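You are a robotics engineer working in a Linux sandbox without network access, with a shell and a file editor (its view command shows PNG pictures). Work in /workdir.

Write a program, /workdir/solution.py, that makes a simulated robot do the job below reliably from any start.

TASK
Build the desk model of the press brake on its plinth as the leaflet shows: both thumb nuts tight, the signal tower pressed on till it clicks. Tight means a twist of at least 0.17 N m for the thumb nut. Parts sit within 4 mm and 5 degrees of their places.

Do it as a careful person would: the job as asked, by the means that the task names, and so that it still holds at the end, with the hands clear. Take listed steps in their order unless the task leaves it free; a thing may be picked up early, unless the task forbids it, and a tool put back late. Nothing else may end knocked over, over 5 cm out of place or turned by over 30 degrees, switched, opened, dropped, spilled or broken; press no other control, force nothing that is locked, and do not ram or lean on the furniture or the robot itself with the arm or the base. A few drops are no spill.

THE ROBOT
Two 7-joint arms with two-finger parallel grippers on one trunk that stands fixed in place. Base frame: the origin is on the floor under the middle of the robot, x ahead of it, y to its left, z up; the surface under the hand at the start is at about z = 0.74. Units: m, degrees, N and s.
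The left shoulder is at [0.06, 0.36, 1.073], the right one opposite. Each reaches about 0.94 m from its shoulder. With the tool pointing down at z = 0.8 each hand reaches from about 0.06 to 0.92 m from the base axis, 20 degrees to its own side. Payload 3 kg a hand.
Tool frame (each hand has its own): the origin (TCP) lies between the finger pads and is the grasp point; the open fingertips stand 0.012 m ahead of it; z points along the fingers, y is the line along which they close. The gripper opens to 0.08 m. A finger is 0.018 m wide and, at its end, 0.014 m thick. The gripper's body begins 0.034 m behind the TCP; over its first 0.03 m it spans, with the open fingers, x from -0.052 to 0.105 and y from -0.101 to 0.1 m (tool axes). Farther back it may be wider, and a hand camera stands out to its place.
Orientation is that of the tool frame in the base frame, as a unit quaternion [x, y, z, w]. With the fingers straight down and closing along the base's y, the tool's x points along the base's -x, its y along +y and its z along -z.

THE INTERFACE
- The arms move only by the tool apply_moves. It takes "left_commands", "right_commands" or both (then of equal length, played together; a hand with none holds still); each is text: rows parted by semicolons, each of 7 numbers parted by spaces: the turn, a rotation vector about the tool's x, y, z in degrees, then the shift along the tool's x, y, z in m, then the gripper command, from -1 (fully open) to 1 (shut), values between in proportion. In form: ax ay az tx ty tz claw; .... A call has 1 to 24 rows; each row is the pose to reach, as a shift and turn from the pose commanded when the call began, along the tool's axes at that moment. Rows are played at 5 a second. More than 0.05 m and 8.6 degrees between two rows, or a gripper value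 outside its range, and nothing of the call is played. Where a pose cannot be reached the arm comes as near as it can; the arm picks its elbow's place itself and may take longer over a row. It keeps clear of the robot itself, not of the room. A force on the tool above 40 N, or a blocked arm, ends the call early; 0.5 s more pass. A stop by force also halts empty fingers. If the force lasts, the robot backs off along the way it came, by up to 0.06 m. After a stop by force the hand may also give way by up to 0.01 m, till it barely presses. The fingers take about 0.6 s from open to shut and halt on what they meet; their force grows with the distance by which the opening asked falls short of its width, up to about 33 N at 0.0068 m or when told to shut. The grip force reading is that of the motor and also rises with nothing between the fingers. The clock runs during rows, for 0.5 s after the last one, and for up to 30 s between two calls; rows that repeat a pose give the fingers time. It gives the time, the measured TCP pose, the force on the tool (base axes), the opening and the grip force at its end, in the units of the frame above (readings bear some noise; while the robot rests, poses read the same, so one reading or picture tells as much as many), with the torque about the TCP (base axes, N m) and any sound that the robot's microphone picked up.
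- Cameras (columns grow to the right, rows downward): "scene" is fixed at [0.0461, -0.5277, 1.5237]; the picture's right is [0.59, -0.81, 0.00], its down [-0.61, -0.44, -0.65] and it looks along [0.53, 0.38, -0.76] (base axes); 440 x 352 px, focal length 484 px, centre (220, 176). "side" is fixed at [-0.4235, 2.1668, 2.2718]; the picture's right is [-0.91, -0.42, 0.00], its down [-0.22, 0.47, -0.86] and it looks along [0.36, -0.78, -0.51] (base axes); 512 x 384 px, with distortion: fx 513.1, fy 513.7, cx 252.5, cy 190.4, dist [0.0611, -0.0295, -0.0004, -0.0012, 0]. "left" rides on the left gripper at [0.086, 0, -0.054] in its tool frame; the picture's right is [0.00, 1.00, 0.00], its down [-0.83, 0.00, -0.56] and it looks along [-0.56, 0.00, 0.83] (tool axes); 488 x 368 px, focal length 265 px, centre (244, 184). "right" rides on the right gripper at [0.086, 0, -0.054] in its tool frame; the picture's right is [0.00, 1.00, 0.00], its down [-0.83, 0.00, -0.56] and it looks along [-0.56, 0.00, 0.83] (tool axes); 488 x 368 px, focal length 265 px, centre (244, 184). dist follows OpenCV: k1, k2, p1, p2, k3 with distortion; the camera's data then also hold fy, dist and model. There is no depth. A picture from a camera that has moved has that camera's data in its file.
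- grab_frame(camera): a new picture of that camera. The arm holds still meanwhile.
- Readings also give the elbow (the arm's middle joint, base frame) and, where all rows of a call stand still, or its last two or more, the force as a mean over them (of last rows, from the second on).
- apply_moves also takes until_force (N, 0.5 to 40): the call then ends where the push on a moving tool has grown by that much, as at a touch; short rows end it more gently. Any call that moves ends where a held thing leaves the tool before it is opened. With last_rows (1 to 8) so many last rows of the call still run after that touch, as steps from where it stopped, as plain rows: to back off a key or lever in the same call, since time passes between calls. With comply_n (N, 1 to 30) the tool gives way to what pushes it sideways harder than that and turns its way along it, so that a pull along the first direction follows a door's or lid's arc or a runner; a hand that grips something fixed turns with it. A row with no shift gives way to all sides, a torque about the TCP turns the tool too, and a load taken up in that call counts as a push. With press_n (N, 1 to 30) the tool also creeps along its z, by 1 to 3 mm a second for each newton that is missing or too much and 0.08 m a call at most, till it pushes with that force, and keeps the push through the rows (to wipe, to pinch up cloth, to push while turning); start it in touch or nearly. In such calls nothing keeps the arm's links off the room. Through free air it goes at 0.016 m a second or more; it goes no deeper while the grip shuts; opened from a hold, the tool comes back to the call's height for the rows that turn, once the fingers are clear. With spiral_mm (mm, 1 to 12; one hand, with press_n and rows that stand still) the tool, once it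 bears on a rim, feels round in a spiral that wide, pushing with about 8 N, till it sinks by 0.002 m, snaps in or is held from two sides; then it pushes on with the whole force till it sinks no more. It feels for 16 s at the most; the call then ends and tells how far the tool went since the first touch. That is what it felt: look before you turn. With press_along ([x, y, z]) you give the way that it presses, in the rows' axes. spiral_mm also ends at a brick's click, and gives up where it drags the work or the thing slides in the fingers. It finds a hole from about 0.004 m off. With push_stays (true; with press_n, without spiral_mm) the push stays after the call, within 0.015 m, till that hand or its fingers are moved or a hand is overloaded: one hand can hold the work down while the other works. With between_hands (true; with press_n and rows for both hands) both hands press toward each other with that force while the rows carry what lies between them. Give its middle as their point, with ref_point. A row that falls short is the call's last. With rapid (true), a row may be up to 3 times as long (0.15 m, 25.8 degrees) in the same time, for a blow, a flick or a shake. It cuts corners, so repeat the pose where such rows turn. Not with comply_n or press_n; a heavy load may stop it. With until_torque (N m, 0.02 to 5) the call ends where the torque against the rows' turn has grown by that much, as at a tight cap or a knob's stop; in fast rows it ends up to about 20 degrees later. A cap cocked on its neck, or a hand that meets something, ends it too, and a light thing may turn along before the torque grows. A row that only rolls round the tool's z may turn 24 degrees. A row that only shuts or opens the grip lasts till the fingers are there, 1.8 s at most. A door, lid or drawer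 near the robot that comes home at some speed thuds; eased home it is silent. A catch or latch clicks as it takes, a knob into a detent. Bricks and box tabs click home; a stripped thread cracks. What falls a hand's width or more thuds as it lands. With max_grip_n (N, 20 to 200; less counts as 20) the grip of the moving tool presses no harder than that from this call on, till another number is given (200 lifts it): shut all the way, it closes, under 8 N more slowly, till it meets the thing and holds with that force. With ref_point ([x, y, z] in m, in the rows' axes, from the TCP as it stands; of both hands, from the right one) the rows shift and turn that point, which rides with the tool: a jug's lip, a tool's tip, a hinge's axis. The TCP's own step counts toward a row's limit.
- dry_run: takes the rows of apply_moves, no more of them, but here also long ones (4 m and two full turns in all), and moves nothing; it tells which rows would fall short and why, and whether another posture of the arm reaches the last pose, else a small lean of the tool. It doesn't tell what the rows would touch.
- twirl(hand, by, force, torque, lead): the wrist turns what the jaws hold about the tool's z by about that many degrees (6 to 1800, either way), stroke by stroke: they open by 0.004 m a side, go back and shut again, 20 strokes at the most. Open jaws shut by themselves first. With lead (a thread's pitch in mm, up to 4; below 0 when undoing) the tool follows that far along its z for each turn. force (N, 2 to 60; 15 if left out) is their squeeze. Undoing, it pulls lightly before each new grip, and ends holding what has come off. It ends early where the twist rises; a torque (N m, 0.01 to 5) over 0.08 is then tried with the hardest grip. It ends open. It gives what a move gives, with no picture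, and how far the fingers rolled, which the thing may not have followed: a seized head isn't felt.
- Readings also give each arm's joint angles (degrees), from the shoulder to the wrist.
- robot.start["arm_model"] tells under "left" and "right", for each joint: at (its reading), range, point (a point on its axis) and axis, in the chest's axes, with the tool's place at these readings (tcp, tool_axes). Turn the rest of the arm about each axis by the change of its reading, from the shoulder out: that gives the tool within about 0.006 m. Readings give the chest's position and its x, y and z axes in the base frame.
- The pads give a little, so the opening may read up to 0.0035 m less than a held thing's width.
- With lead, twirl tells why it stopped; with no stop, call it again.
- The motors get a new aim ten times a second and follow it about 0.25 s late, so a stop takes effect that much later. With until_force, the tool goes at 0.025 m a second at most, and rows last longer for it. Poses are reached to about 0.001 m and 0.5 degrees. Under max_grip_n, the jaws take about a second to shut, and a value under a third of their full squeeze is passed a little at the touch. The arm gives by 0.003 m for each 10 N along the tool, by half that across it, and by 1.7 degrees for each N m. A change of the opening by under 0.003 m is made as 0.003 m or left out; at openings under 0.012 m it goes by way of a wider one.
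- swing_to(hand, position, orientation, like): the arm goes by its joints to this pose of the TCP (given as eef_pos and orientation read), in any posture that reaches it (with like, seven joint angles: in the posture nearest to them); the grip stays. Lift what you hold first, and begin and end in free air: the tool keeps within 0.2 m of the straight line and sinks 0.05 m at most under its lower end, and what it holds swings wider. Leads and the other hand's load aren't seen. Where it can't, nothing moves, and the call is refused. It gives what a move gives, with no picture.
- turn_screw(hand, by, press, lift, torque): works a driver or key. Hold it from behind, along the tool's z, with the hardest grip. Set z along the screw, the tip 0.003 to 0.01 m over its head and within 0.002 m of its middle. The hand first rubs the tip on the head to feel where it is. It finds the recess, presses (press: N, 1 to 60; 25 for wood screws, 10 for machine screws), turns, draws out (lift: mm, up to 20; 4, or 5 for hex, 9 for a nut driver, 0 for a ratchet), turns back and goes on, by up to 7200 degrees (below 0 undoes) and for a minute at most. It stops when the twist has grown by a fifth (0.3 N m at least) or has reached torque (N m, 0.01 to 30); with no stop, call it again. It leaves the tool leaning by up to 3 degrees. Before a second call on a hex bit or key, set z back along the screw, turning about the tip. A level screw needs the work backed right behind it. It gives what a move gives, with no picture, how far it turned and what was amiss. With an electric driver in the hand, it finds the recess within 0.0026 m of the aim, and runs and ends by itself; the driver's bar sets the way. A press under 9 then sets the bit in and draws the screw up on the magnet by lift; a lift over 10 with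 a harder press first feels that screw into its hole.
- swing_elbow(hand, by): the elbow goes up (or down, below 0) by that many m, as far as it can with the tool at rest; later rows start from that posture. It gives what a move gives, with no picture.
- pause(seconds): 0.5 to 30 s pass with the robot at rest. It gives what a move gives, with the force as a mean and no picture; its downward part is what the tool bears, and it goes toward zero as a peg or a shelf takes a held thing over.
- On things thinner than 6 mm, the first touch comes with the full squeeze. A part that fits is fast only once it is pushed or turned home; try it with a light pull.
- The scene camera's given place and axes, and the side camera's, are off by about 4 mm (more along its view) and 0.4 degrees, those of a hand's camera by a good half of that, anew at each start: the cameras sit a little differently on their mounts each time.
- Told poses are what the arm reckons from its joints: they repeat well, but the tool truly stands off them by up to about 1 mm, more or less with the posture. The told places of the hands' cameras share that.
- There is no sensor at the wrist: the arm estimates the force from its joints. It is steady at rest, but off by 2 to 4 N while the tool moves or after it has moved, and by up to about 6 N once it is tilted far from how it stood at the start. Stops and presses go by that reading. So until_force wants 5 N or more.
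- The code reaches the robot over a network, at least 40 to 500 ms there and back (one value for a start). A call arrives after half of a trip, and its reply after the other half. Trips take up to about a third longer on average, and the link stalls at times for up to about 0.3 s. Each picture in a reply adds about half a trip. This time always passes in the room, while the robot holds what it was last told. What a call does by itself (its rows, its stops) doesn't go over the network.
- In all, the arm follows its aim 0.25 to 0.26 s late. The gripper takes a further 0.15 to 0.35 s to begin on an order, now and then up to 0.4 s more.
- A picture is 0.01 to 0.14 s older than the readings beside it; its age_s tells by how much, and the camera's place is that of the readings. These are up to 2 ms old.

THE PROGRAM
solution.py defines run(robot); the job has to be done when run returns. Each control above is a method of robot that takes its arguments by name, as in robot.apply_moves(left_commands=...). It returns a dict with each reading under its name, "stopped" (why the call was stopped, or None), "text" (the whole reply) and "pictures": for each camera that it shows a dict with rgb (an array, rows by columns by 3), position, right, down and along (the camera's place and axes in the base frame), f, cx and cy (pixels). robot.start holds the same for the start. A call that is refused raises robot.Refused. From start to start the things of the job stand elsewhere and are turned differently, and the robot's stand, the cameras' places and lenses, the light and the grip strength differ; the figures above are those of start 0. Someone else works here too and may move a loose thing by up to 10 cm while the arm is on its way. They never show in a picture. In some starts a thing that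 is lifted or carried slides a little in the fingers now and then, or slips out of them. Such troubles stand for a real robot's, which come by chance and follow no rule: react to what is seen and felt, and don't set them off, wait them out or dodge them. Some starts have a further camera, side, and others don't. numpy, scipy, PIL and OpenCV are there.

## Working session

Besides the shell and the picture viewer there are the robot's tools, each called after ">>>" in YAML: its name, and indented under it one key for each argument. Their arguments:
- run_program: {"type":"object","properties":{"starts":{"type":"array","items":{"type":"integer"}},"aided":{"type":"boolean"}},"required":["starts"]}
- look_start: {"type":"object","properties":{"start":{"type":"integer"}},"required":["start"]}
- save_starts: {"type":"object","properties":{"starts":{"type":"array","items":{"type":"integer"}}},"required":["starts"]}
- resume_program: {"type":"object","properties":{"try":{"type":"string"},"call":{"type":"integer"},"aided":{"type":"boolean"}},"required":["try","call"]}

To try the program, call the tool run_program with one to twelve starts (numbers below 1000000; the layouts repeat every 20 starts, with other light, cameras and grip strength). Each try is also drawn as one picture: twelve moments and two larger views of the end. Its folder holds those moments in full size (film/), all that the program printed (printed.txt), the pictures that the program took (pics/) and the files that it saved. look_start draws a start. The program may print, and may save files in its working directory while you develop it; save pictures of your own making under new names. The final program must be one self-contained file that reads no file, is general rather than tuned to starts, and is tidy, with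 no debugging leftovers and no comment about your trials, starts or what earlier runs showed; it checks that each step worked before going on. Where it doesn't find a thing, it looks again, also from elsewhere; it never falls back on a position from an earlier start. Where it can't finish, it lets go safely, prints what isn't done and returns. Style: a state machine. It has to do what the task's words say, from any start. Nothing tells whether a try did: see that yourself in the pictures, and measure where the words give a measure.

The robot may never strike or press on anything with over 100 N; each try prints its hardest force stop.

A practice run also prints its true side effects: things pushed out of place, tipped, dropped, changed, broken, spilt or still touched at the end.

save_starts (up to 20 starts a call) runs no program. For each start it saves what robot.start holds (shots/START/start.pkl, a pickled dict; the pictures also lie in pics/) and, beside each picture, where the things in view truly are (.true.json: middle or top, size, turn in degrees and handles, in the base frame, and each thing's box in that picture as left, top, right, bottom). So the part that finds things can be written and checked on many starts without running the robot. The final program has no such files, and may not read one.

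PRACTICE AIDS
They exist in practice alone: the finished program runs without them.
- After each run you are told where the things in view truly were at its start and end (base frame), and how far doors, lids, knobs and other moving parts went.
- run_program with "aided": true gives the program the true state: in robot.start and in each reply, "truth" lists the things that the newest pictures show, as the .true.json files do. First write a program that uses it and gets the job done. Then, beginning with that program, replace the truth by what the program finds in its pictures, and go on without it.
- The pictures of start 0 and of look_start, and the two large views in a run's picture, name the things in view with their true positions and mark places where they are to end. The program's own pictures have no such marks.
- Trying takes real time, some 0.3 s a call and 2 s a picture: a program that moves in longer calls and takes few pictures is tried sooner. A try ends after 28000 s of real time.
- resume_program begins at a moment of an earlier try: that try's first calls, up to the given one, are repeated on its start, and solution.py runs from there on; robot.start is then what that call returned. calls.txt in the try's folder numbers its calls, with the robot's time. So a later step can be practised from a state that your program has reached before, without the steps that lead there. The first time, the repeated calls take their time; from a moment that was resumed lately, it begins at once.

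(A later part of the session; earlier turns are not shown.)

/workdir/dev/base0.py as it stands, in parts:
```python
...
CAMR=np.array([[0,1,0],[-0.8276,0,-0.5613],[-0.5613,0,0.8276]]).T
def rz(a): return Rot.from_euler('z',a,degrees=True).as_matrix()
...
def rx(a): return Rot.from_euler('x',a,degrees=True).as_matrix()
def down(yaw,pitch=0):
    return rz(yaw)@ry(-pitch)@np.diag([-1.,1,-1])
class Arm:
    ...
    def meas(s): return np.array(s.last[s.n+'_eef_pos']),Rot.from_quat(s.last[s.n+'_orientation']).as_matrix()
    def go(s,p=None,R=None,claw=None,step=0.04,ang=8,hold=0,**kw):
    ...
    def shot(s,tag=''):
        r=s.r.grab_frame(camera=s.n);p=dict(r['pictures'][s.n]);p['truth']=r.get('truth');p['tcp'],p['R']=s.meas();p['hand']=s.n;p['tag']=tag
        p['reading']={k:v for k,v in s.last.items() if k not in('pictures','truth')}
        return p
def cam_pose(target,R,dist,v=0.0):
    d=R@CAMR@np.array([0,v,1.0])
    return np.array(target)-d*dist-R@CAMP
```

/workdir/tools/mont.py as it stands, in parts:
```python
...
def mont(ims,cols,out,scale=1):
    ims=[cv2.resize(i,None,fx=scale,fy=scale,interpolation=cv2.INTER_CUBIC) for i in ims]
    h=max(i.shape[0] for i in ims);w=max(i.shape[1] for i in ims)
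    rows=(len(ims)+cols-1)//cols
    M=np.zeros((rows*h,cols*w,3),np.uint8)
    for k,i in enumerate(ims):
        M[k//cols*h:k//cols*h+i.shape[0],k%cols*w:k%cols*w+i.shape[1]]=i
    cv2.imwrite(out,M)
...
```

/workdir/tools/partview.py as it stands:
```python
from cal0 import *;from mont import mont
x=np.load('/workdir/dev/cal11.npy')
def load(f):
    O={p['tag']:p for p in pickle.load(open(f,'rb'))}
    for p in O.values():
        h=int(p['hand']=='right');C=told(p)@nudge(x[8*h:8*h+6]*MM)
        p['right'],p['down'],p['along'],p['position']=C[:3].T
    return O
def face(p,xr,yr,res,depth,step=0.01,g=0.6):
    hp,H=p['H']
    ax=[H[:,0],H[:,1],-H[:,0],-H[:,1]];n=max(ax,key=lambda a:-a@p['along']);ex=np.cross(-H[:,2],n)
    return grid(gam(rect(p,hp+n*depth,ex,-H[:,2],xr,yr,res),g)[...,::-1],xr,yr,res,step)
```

View /workdir/view/a.png

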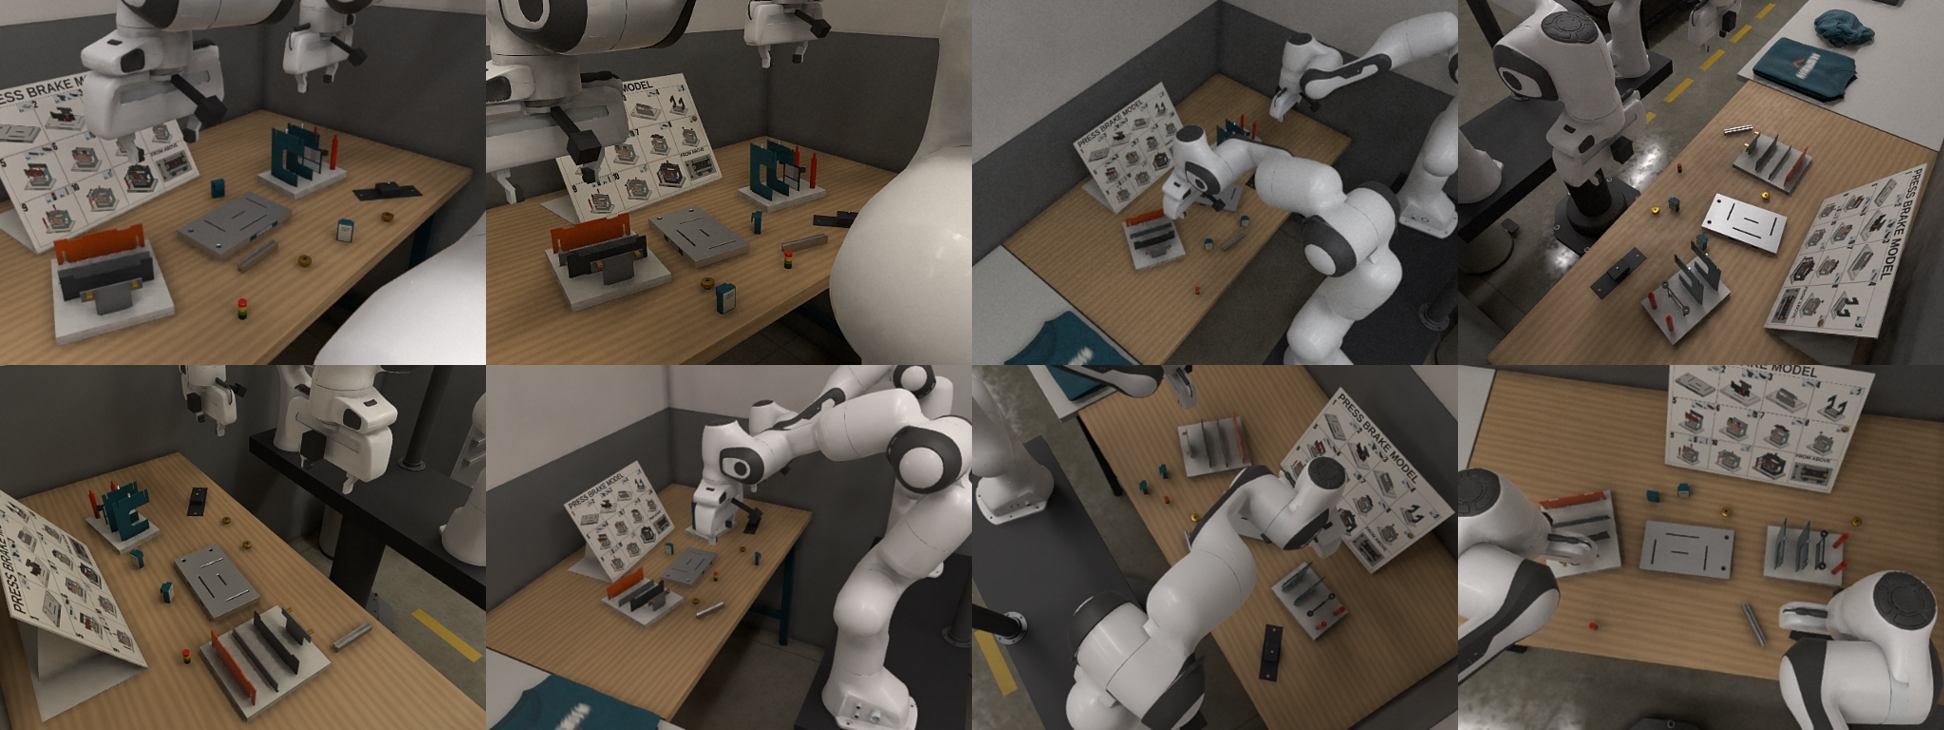

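```bash
cd /workdir; cat dev/base0.py > solution.py; cat >> solution.py <<'E'
def wrap(a,c=0,per=360): return (a-c+per/2)%per-per/2+c
def extra(r): return [l[:150] for l in r['text'].split('\n') if not l.startswith(('left','right','chest','clock','stops so'))]
def run(robot):
    L=Arm(robot,'left');Rr=Arm(robot,'right')
    T=robot.start['truth'];out=[]
    L.go([0.5,0.4,1.1])
    pl=T[0]
    for i,px in((4,-0.046),(5,0.078)):
        A=Rr;t=T[i];yaw=wrap(t['yaw']+90,0,180);g=np.array([*t['centre'][:2],0.866])
        A.go([g[0],g[1],1.0],down(yaw),claw=.3);A.go(g+[0,0,.03],down(yaw));A.go(g,down(yaw),step=0.01);r=A.go(claw=1,hold=3)
        A.go(g+[0,0,.03],down(yaw),step=0.005);A.go([g[0],g[1],1.05],down(yaw))
        q=np.array([*pl['centre'][:2],0.866])+rz(pl['yaw'])@[px,0.007,0];yaw=pl['yaw']+90
        A.go(q+[0,0,.17],down(yaw));A.go(q+[0,0,.022],down(yaw))
        for k in range(3):
            print('err',np.round(1000*(A.meas()[0]-q),2),Rot.from_matrix(A.meas()[1]@down(yaw).T).as_rotvec(degrees=True).round(2));A.go(q+[0,0,.022],down(yaw))
        out.append(A.shot('ins%d'%i))
        r=A.go(q-[0,0,.002],down(yaw),step=0.003,until_force=8);print('ins',np.round(1000*(A.meas()[0]-q),1),r[A.n+'_force'],extra(r))
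        A.go(claw=.3,hold=3);A.go(q+[0,0,.1],down(yaw))
    for i,A,dy,op,depth,cz,small in [(2,L,0,0,0.002,0.008,1),(13,Rr,90,.3,.010,.03,0),(8,Rr,0,-.3,-.006,.018,1)]:
        t=T[i];B=Rr if A is L else L;sg=1 if A is L else -1
        B.go([0.5,-0.3*sg,1.1],down(0))
        for k in range(2):
            yaw=wrap(t['yaw']+dy,10*sg,180);g=np.array([*t['centre'][:2],t['foot_top_z'][1]-depth])
            A.go([g[0],g[1],1.0],down(yaw),claw=op);r=A.go([g[0],g[1],max(0.89,g[2]+.03)],down(yaw),hold=5)
            t=min([u for u in A.shot()['truth'] if u['name']==t['name']],key=lambda u:np.linalg.norm(g-u['centre']));print(t)
        A.go(g,down(yaw),step=0.01,until_force=15);r=A.go(claw=1,hold=3)
        print(t['name'],r[A.n+'_opening'],r[A.n+'_grip_force'],r[A.n+'_force'],r[A.n+'_moment'],extra(r))
        out.append(A.shot('own0_%d'%i))
        A.go(g+[0,0,.03],down(yaw),step=0.005);A.go([g[0],g[1],1.05],down(yaw));out.append(A.shot('own_%d'%i))
        H=rx(-62*sg)@down(0);hp=np.array([0.5,0.04*sg+0.04,1.08])
        A.go(hp+[0,0.15*sg,0.02],down(0));A.go(hp,H)
        def view(dist,el=0,dx=0,dz=0):
            al=H@[0,sg*np.cos(np.radians(el)),-np.sin(np.radians(el))];dn=H@[0,sg*np.sin(np.radians(el)),np.cos(np.radians(el))]
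            Q=np.array([np.cross(dn,al),dn,al]).T@CAMR.T
            B.go(cam_pose(hp+H@[dx,0,cz+dz],Q,dist,-0.1),Q,hold=1)
        view(0.22)
        for roll in [0,-90*sg]+([90*sg] if i==8 else []):
            A.go(hp,H@rz(roll),ang=20 )
            d=0.135 if i!=8 else 0.1
            view(d,0,0,0.0);out.append(B.shot('%d_%d_a'%(i,roll)));out[-1]['H']=A.meas()
            view(0.2,30);view(0.08 if i in(16,8,15) else 0.12,45);out.append(B.shot('%d_%d_u'%(i,roll)));out[-1]['H']=A.meas()
            view(0.22)
        B.go([0.45,-0.3*sg,1.15],down(0))
        A.go(hp+[0,0.15*sg,0.04],H);A.go(hp+[0,0.15*sg,0.04],down(0))
        A.go([g[0],g[1],1.05],down(yaw));A.go(g+[0,0,.03],down(yaw));r=A.go(g,down(yaw),step=0.005,until_force=10)
        A.go(claw=op,hold=3);A.go([g[0],g[1],1.0],down(yaw))
        pickle.dump(out,open('parts.pkl','wb'))
    Rr.go([0.5,-0.3,1.1],down(0))
    A=L;A.go([0.5,0.11,0.98],down(0),claw=1);A.go([0.51,0.105,0.76],down(0),until_force=15)
    for k in range(4):
        r=A.go(A.meas()[0]+[0.02,0,0],down(0),step=0.004,until_force=20);print(r['left_eef_pos'],r['left_force'],extra(r))
    A.go(A.meas()[0]+[-0.01,0,0.005]);A.go(A.meas()[0]+[0,0,0.25]);print(A.shot()['truth'][0])
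    A=Rr;A.go([0.53,-0.22,0.98],down(0),claw=1);A.go([0.535,-0.22,0.76],down(0),until_force=15)
    r=A.go(A.meas()[0]+[0.04,0,0],down(0),step=0.004,until_force=20);print(r['right_eef_pos'],r['right_force'],extra(r))
    A.go(A.meas()[0]+[-0.01,0,0.005]);A.go(A.meas()[0]+[0,0,0.25])
E
```

```text
(no output)
```

>>> run_program:
  starts: [11]
  aided: true

```text
start 11: the program ran to its end; ended at 317 s after 167 calls; force stops 2, the hardest at 46 N; side effects: none; picture: runs/005_start11/film.png
truly, at the start (base frame, m): model plinth middle [0.597, 0.01, 0.749], turned -90.0 degrees; model bed middle [0.599, 0.301, 0.772], turned -116.0 degrees; model die middle [0.493, 0.063, 0.748], turned 91.0 degrees; model back gauge middle [0.548, 0.326, 0.774], turned -116.0 degrees; side frame middle [0.626, -0.186, 0.815], turned -97.0 degrees; side frame middle [0.619, -0.236, 0.815], turned -97.0 degrees; tie bar middle [0.644, 0.28, 0.762], turned -116.0 degrees; model ram middle [0.688, 0.258, 0.775], turned -116.0 degrees; drive housing middle [0.414, -0.101, 0.76], turned -154.0 degrees; drive housing middle [0.711, -0.052, 0.76], turned 66.0 degrees; top cover middle [0.442, -0.326, 0.754], turned -128.0 degrees; fence post middle [0.585, -0.32, 0.796], turned -97.0 degrees; fence post middle [0.649, -0.329, 0.796], turned -97.0 degrees; fence panel middle [0.622, -0.283, 0.781], turned -97.0 degrees; thumb nut middle [0.422, 0.019, 0.747], turned 77.0 degrees; thumb nut middle [0.387, -0.22, 0.747], turned 117.0 degrees
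truly, at the end (base frame, m): model plinth middle [0.612, 0.008, 0.749], turned -98.0 degrees; model bed middle [0.599, 0.301, 0.772], turned -116.0 degrees; model die middle [0.493, 0.063, 0.748], turned 91.0 degrees; model back gauge middle [0.548, 0.326, 0.774], turned -116.0 degrees; side frame middle [0.625, 0.052, 0.815], turned -98.0 degrees; side frame middle [0.608, -0.074, 0.816], turned -98.0 degrees; tie bar middle [0.644, 0.28, 0.762], turned -116.0 degrees; model ram middle [0.688, 0.258, 0.775], turned -116.0 degrees; drive housing middle [0.414, -0.1, 0.76], turned -153.0 degrees; drive housing middle [0.711, -0.052, 0.76], turned 66.0 degrees; top cover middle [0.442, -0.326, 0.754], turned -128.0 degrees; fence post middle [0.597, -0.321, 0.796], turned -101.0 degrees; fence post middle [0.66, -0.333, 0.796], turned -101.0 degrees; fence panel middle [0.638, -0.285, 0.781], turned -101.0 degrees; thumb nut middle [0.422, 0.019, 0.747], turned 77.0 degrees; thumb nut middle [0.387, -0.22, 0.747], turned 117.0 degrees
: the force on the tool passed its limit at 46 N (the readings are from after the stop); the commanded pose is now the measured one
stopped stopped in row 7 (left hand): the force on the tool passed its limit at 40 N (the readings are from after the stop); the commanded pose is now the measured one
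stopped stopped in row 2 (left hand): the force on the tool changed by as much as was asked; the commanded pose now lies on the row's line, as far along as the tool got
{'name': 'fence panel', 'centre': [0.622, -0.283, 0.781], 'size': [0.016, 0.092, 0.076], 'yaw': -97.0, 'tilt': 0, 'foot_top_z': [0.743, 0.819]}
{'name': 'fence panel', 'centre': [0.622, -0.283, 0.781], 'size': [0.016, 0.092, 0.076], 'yaw': -97.0, 'tilt': 0, 'foot_top_z': [0.743, 0.819]}
fence panel 0.0026 36.6 [1.3, 2.6, 0.1] [-0.42, 0.19, 0.09] []
{'name': 'drive housing', 'centre': [0.414, -0.101, 0.76], 'size': [0.03, 0.021, 0.041], 'yaw': -154.0, 'tilt': 0, 'foot_top_z': [0.74, 0.781]}
{'name': 'drive housing', 'centre': [0.414, -0.101, 0.76], 'size': [0.03, 0.021, 0.041], 'yaw': -154.0, 'tilt': 0, 'foot_top_z': [0.74, 0.781]}
drive housing 0.02 37.1 [1.8, 2.5, 0.0] [-0.43, 0.4, 0.18] []
[0.5287, 0.1034, 0.761] [-7.3, -0.1, 1.4] []
stopped stopped in row 4 (left hand): the force on the tool changed by as much as was asked; the commanded pose now lies on the row's line, as far along as the tool got
[0.5348, 0.1038, 0.7611] [-0.9, -0.4, 0.4] ["stopped in row 4 (left hand): the force on the tool changed by as much as was asked; the commanded pose now lies on the row's line, as far along as th"]
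stopped stopped in row 5 (left hand): the force on the tool changed by as much as was asked; the commanded pose now lies on the row's line, as far along as the tool got
[0.5415, 0.1039, 0.7609] [-1.5, 0.4, 1.3] ["stopped in row 5 (left hand): the force on the tool changed by as much as was asked; the commanded pose now lies on the row's line, as far along as th"]
stopped stopped in row 6 (left hand): the force on the tool changed by as much as was asked; the commanded pose now lies on the row's line, as far along as the tool got
[0.5531, 0.104, 0.7613] [0.0, 0.7, 0.7] ["stopped in row 6 (left hand): the force on the tool changed by as much as was asked; the commanded pose now lies on the row's line, as far along as th"]
{'name': 'model plinth', 'centre': [0.612, 0.008, 0.749], 'size': [0.212, 0.12, 0.018], 'yaw': -98.0, 'tilt': 0, 'foot_top_z': [0.74, 0.758]}
[0.5747, -0.2207, 0.7607] [0.3, 4.1, -0.5] []
```

```bash
cd /workdir; head -24 runs/005_start11/printed.txt | cut -c1-250; cd tools; python3 - <<'E'
from partview import *
O=load('../runs/005_start11/parts.pkl')
ims=[]
for k,p in O.items():
    im=np.ascontiguousarray(gam(p['rgb'][:,:,::-1]));cv2.putText(im,p['tag'],(5,25),0,0.9,(0,255,255),2);ims.append(im)
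print(len(ims));mont(ims,6,'../view/a.png',0.66)
E
```

```text
err [-1.   0.3 22.1] [ 0.11 -0.23  0.34]
err [ 0.3 -0.3 22.1] [ 0.34  0.23 -0.23]
err [ 0.6  0.7 21.9] [-0.34  0.11 -0.23]
ins [0.  0.2 1. ] [0.7, 2.8, 2.3] []
err [ 0.8 -1.  22.3] [0.   0.   0.23]
err [-0.2  0.3 21.8] [ 0.    0.   -0.34]
err [ 0.   0.3 21.6] [0.   0.   0.23]
ins [-0.2 -0.4 -0.9] [0.9, 2.6, 2.3] []
{'name': 'model die', 'centre': [0.493, 0.063, 0.748], 'size': [0.1, 0.014, 0.016], 'yaw': 91.0, 'tilt': 0, 'foot_top_z': [0.74, 0.756]}
{'name': 'model die', 'centre': [0.493, 0.063, 0.748], 'size': [0.1, 0.014, 0.016], 'yaw': 91.0, 'tilt': 0, 'foot_top_z': [0.74, 0.756]}
stopped stopped in row 7 (left hand): the force on the tool changed by as much as was asked; the commanded pose now lies on the row's line, as far along as the tool got
model die 0.0 28.1 [-0.4, -1.0, 4.0] [0.02, -0.01, 0.01] []
stopped stopped in row 6 (left hand): the force on the tool passed its limit at 46 N (the readings are from after the stop); the commanded pose is now the measured one
stopped stopped in row 7 (left hand): the force on the tool passed its limit at 40 N (the readings are from after the stop); the commanded pose is now the measured one
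stopped stopped in row 2 (left hand): the force on the tool changed by as much as was asked; the commanded pose now lies on the row's line, as far along as the tool got
{'name': 'fence panel', 'centre': [0.622, -0.283, 0.781], 'size': [0.016, 0.092, 0.076], 'yaw': -97.0, 'tilt': 0, 'foot_top_z': [0.743, 0.819]}
{'name': 'fence panel', 'centre': [0.622, -0.283, 0.781], 'size': [0.016, 0.092, 0.076], 'yaw': -97.0, 'tilt': 0, 'foot_top_z': [0.743, 0.819]}
fence panel 0.0026 36.6 [1.3, 2.6, 0.1] [-0.42, 0.19, 0.09] []
{'name': 'drive housing', 'centre': [0.414, -0.101, 0.76], 'size': [0.03, 0.021, 0.041], 'yaw': -154.0, 'tilt': 0, 'foot_top_z': [0.74, 0.781]}
{'name': 'drive housing', 'centre': [0.414, -0.101, 0.76], 'size': [0.03, 0.021, 0.041], 'yaw': -154.0, 'tilt': 0, 'foot_top_z': [0.74, 0.781]}
drive housing 0.02 37.1 [1.8, 2.5, 0.0] [-0.43, 0.4, 0.18] []
[0.5287, 0.1034, 0.761] [-7.3, -0.1, 1.4] []
stopped stopped in row 4 (left hand): the force on the tool changed by as much as was asked; the commanded pose now lies on the row's line, as far along as the tool got
[0.5348, 0.1038, 0.7611] [-0.9, -0.4, 0.4] ["stopped in row 4 (left hand): the force on the tool changed by as much as was asked; the commanded pose now lies on the row's line, as far along as th"]
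22
```

View /workdir/view/a.png

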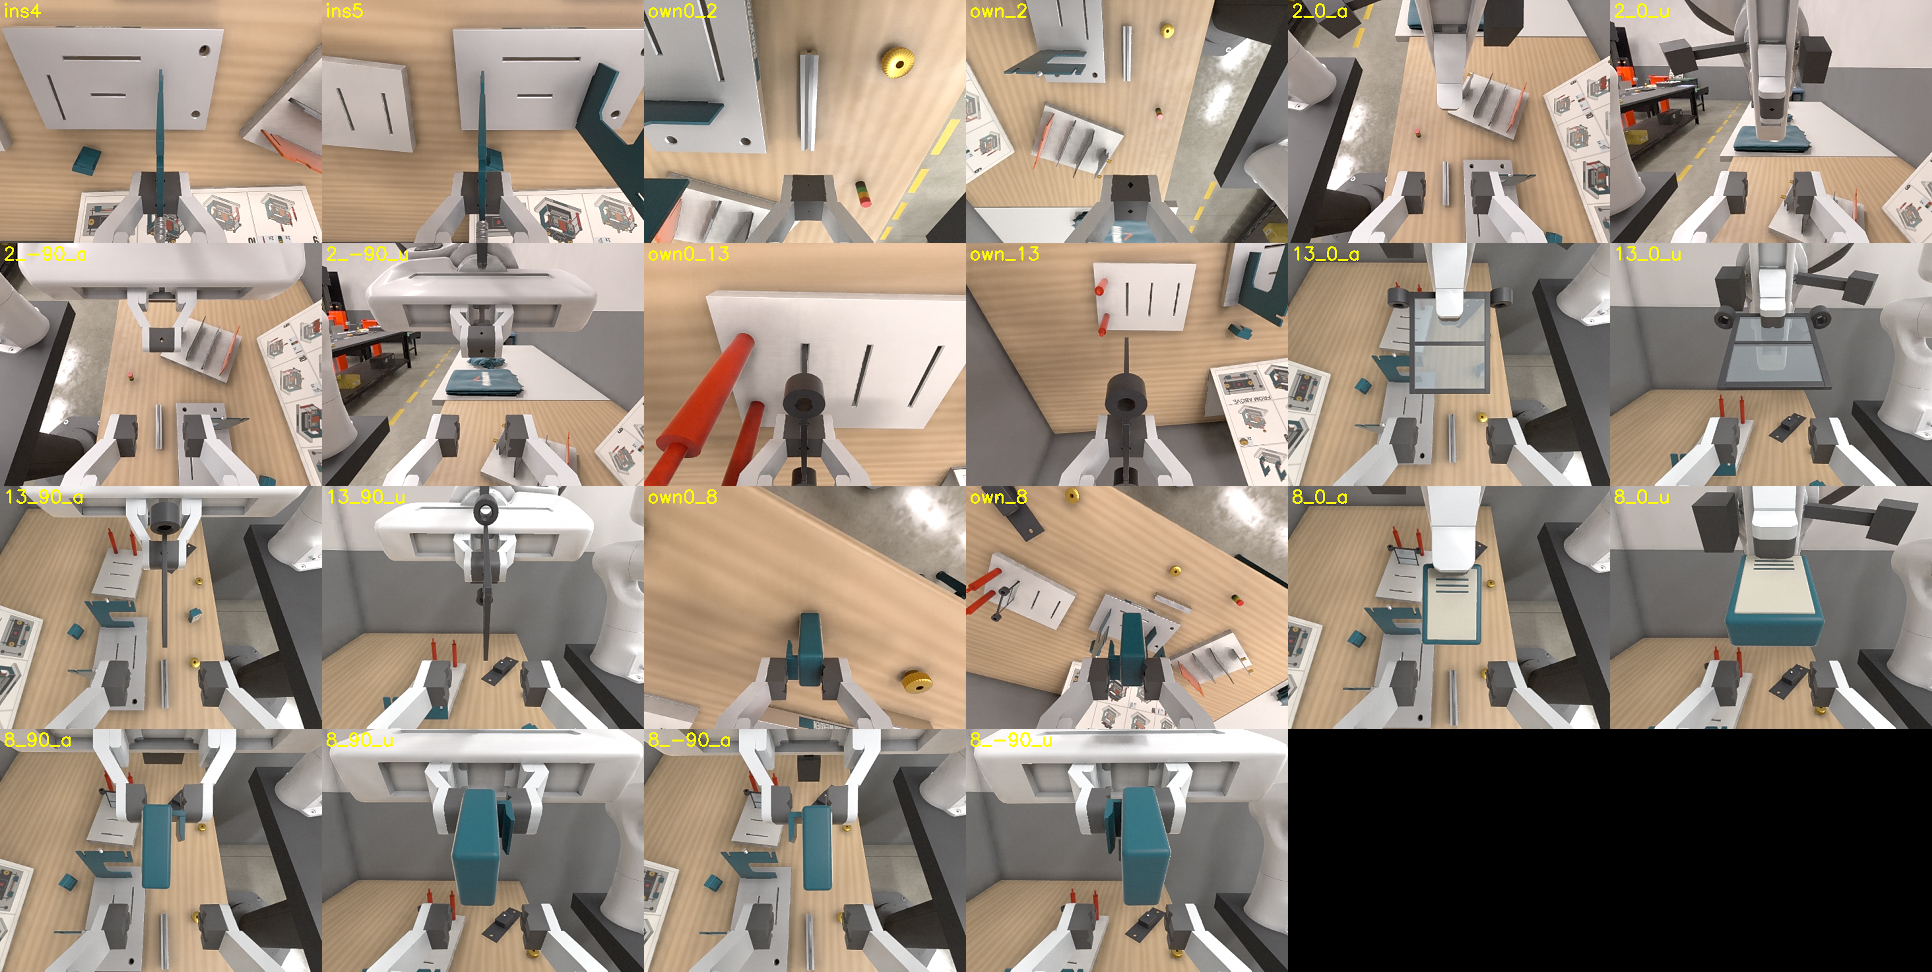

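```bash
cd /workdir/tools; python3 - <<'E'
from partview import *
O=load('../runs/005_start11/parts.pkl')
ims=[face(O['13_0_a'],(-.052,.052),(-.072,.018),.00015,0)[:600],face(O['8_90_a'],(-.016,.016),(-.05,.004),.00009,.010,.002)[:600],face(O['8_-90_a'],(-.016,.016),(-.05,.004),.00009,.010,.002)[:600]]
ims.append(cv2.resize(gam(O['13_90_u']['rgb'][0:100,205:285,::-1],.5),(480,600),interpolation=cv2.INTER_CUBIC))
cv2.imwrite('../view/a.png',np.hstack(ims))
E
cd ..;cat dev/base0.py > solution.py; cat >> solution.py <<'E'
def wrap(a,c=0,per=360): return (a-c+per/2)%per-per/2+c
def extra(r): return [l[:150] for l in r['text'].split('\n') if not l.startswith(('left','right','chest','clock','stops so'))]
def run(robot):
    L=Arm(robot,'left');Rr=Arm(robot,'right')
    T=robot.start['truth'];out=[]
    p,R=L.meas();R=down(0)
    def mv(d,n=1,hold=0,**kw):
        nonlocal p
        d=np.array(d)/1000
        rows=[[0,0,0,*(R.T@d*min(k,n)/n),-1] for k in range(1,n+hold+1)]
        L.last=r=robot.apply_moves(left_commands=';'.join(' '.join('%.6f'%v for v in w) for w in rows),**kw);p=p+d
        print(d*1000,n,hold,'t',r['clock'],'err',np.round(1000*(L.meas()[0]-p),1),Rot.from_matrix(L.meas()[1]@R.T).as_rotvec(degrees=True).round(1),r['left_force'])
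    mv([0,0,0]);mv([80,-100,-40],4);mv([0,0,0]);mv([0,0,0]);mv([0,0,0],5)
    mv([0,0,-30],3,3);mv([0,0,0]);mv([0.5,0,0]);mv([0.5,0,0]);mv([0.5,0,0]);mv([0,0,0],3);mv([0,-.5,0]);mv([0,-.5,0]);mv([0,-.5,0],1,4)
    for k in range(5):mv([0,0,-2])
    mv([0,0,-10],5,until_force=10);mv([0,0,10],5);mv([-50,100,50],4,4);mv([0,0,0])
    for i,A,dy,op,depth,cz,small in [(2,L,0,0,0.002,0.008,1)]:
        t=T[i];B=Rr if A is L else L;sg=1 if A is L else -1
        B.go([0.5,-0.3*sg,1.1],down(0))
        for k in range(2):
            yaw=wrap(t['yaw']+dy,10*sg,180);g=np.array([*t['centre'][:2],t['foot_top_z'][1]-depth])
            A.go([g[0],g[1],1.0],down(yaw),claw=op);r=A.go([g[0],g[1],g[2]+.03],down(yaw),hold=1)
            t=min([u for u in A.shot()['truth'] if u['name']==t['name']],key=lambda u:np.linalg.norm(g-u['centre']));print(t)
        A.go(g,down(yaw),step=0.01,until_force=15);r=A.go(claw=1,hold=3)
        out.append(A.shot('own0_%d'%i))
        A.go(g+[0,0,.03],down(yaw),step=0.005);A.go([g[0],g[1],1.05],down(yaw));out.append(A.shot('own_%d'%i))
        H=rx(-62*sg)@down(0);hp=np.array([0.5,0.04*sg+0.04,1.08])
        A.go(hp+[0,0.15*sg,0.02],down(0));A.go(hp,H)
        def view(dist,el=0,dx=0,dz=0):
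            al=H@[0,sg*np.cos(np.radians(el)),-np.sin(np.radians(el))];dn=H@[0,sg*np.sin(np.radians(el)),np.cos(np.radians(el))]
            Q=np.array([np.cross(dn,al),dn,al]).T@CAMR.T
            B.go(cam_pose(hp+H@[dx,0,cz+dz],Q,dist,-0.1),Q,hold=1)
        view(0.22)
        for roll in [0,-90*sg]:
            A.go(hp,H@rz(roll),ang=20 )
            view(0.115,-10,0,0.0);out.append(B.shot('%d_%d_a'%(i,roll)));out[-1]['H']=A.meas()
            view(0.2,30);view(0.12,45);out.append(B.shot('%d_%d_u'%(i,roll)));out[-1]['H']=A.meas()
            view(0.22)
        pickle.dump(out,open('parts.pkl','wb'))
E
```

```text
(no output)
```

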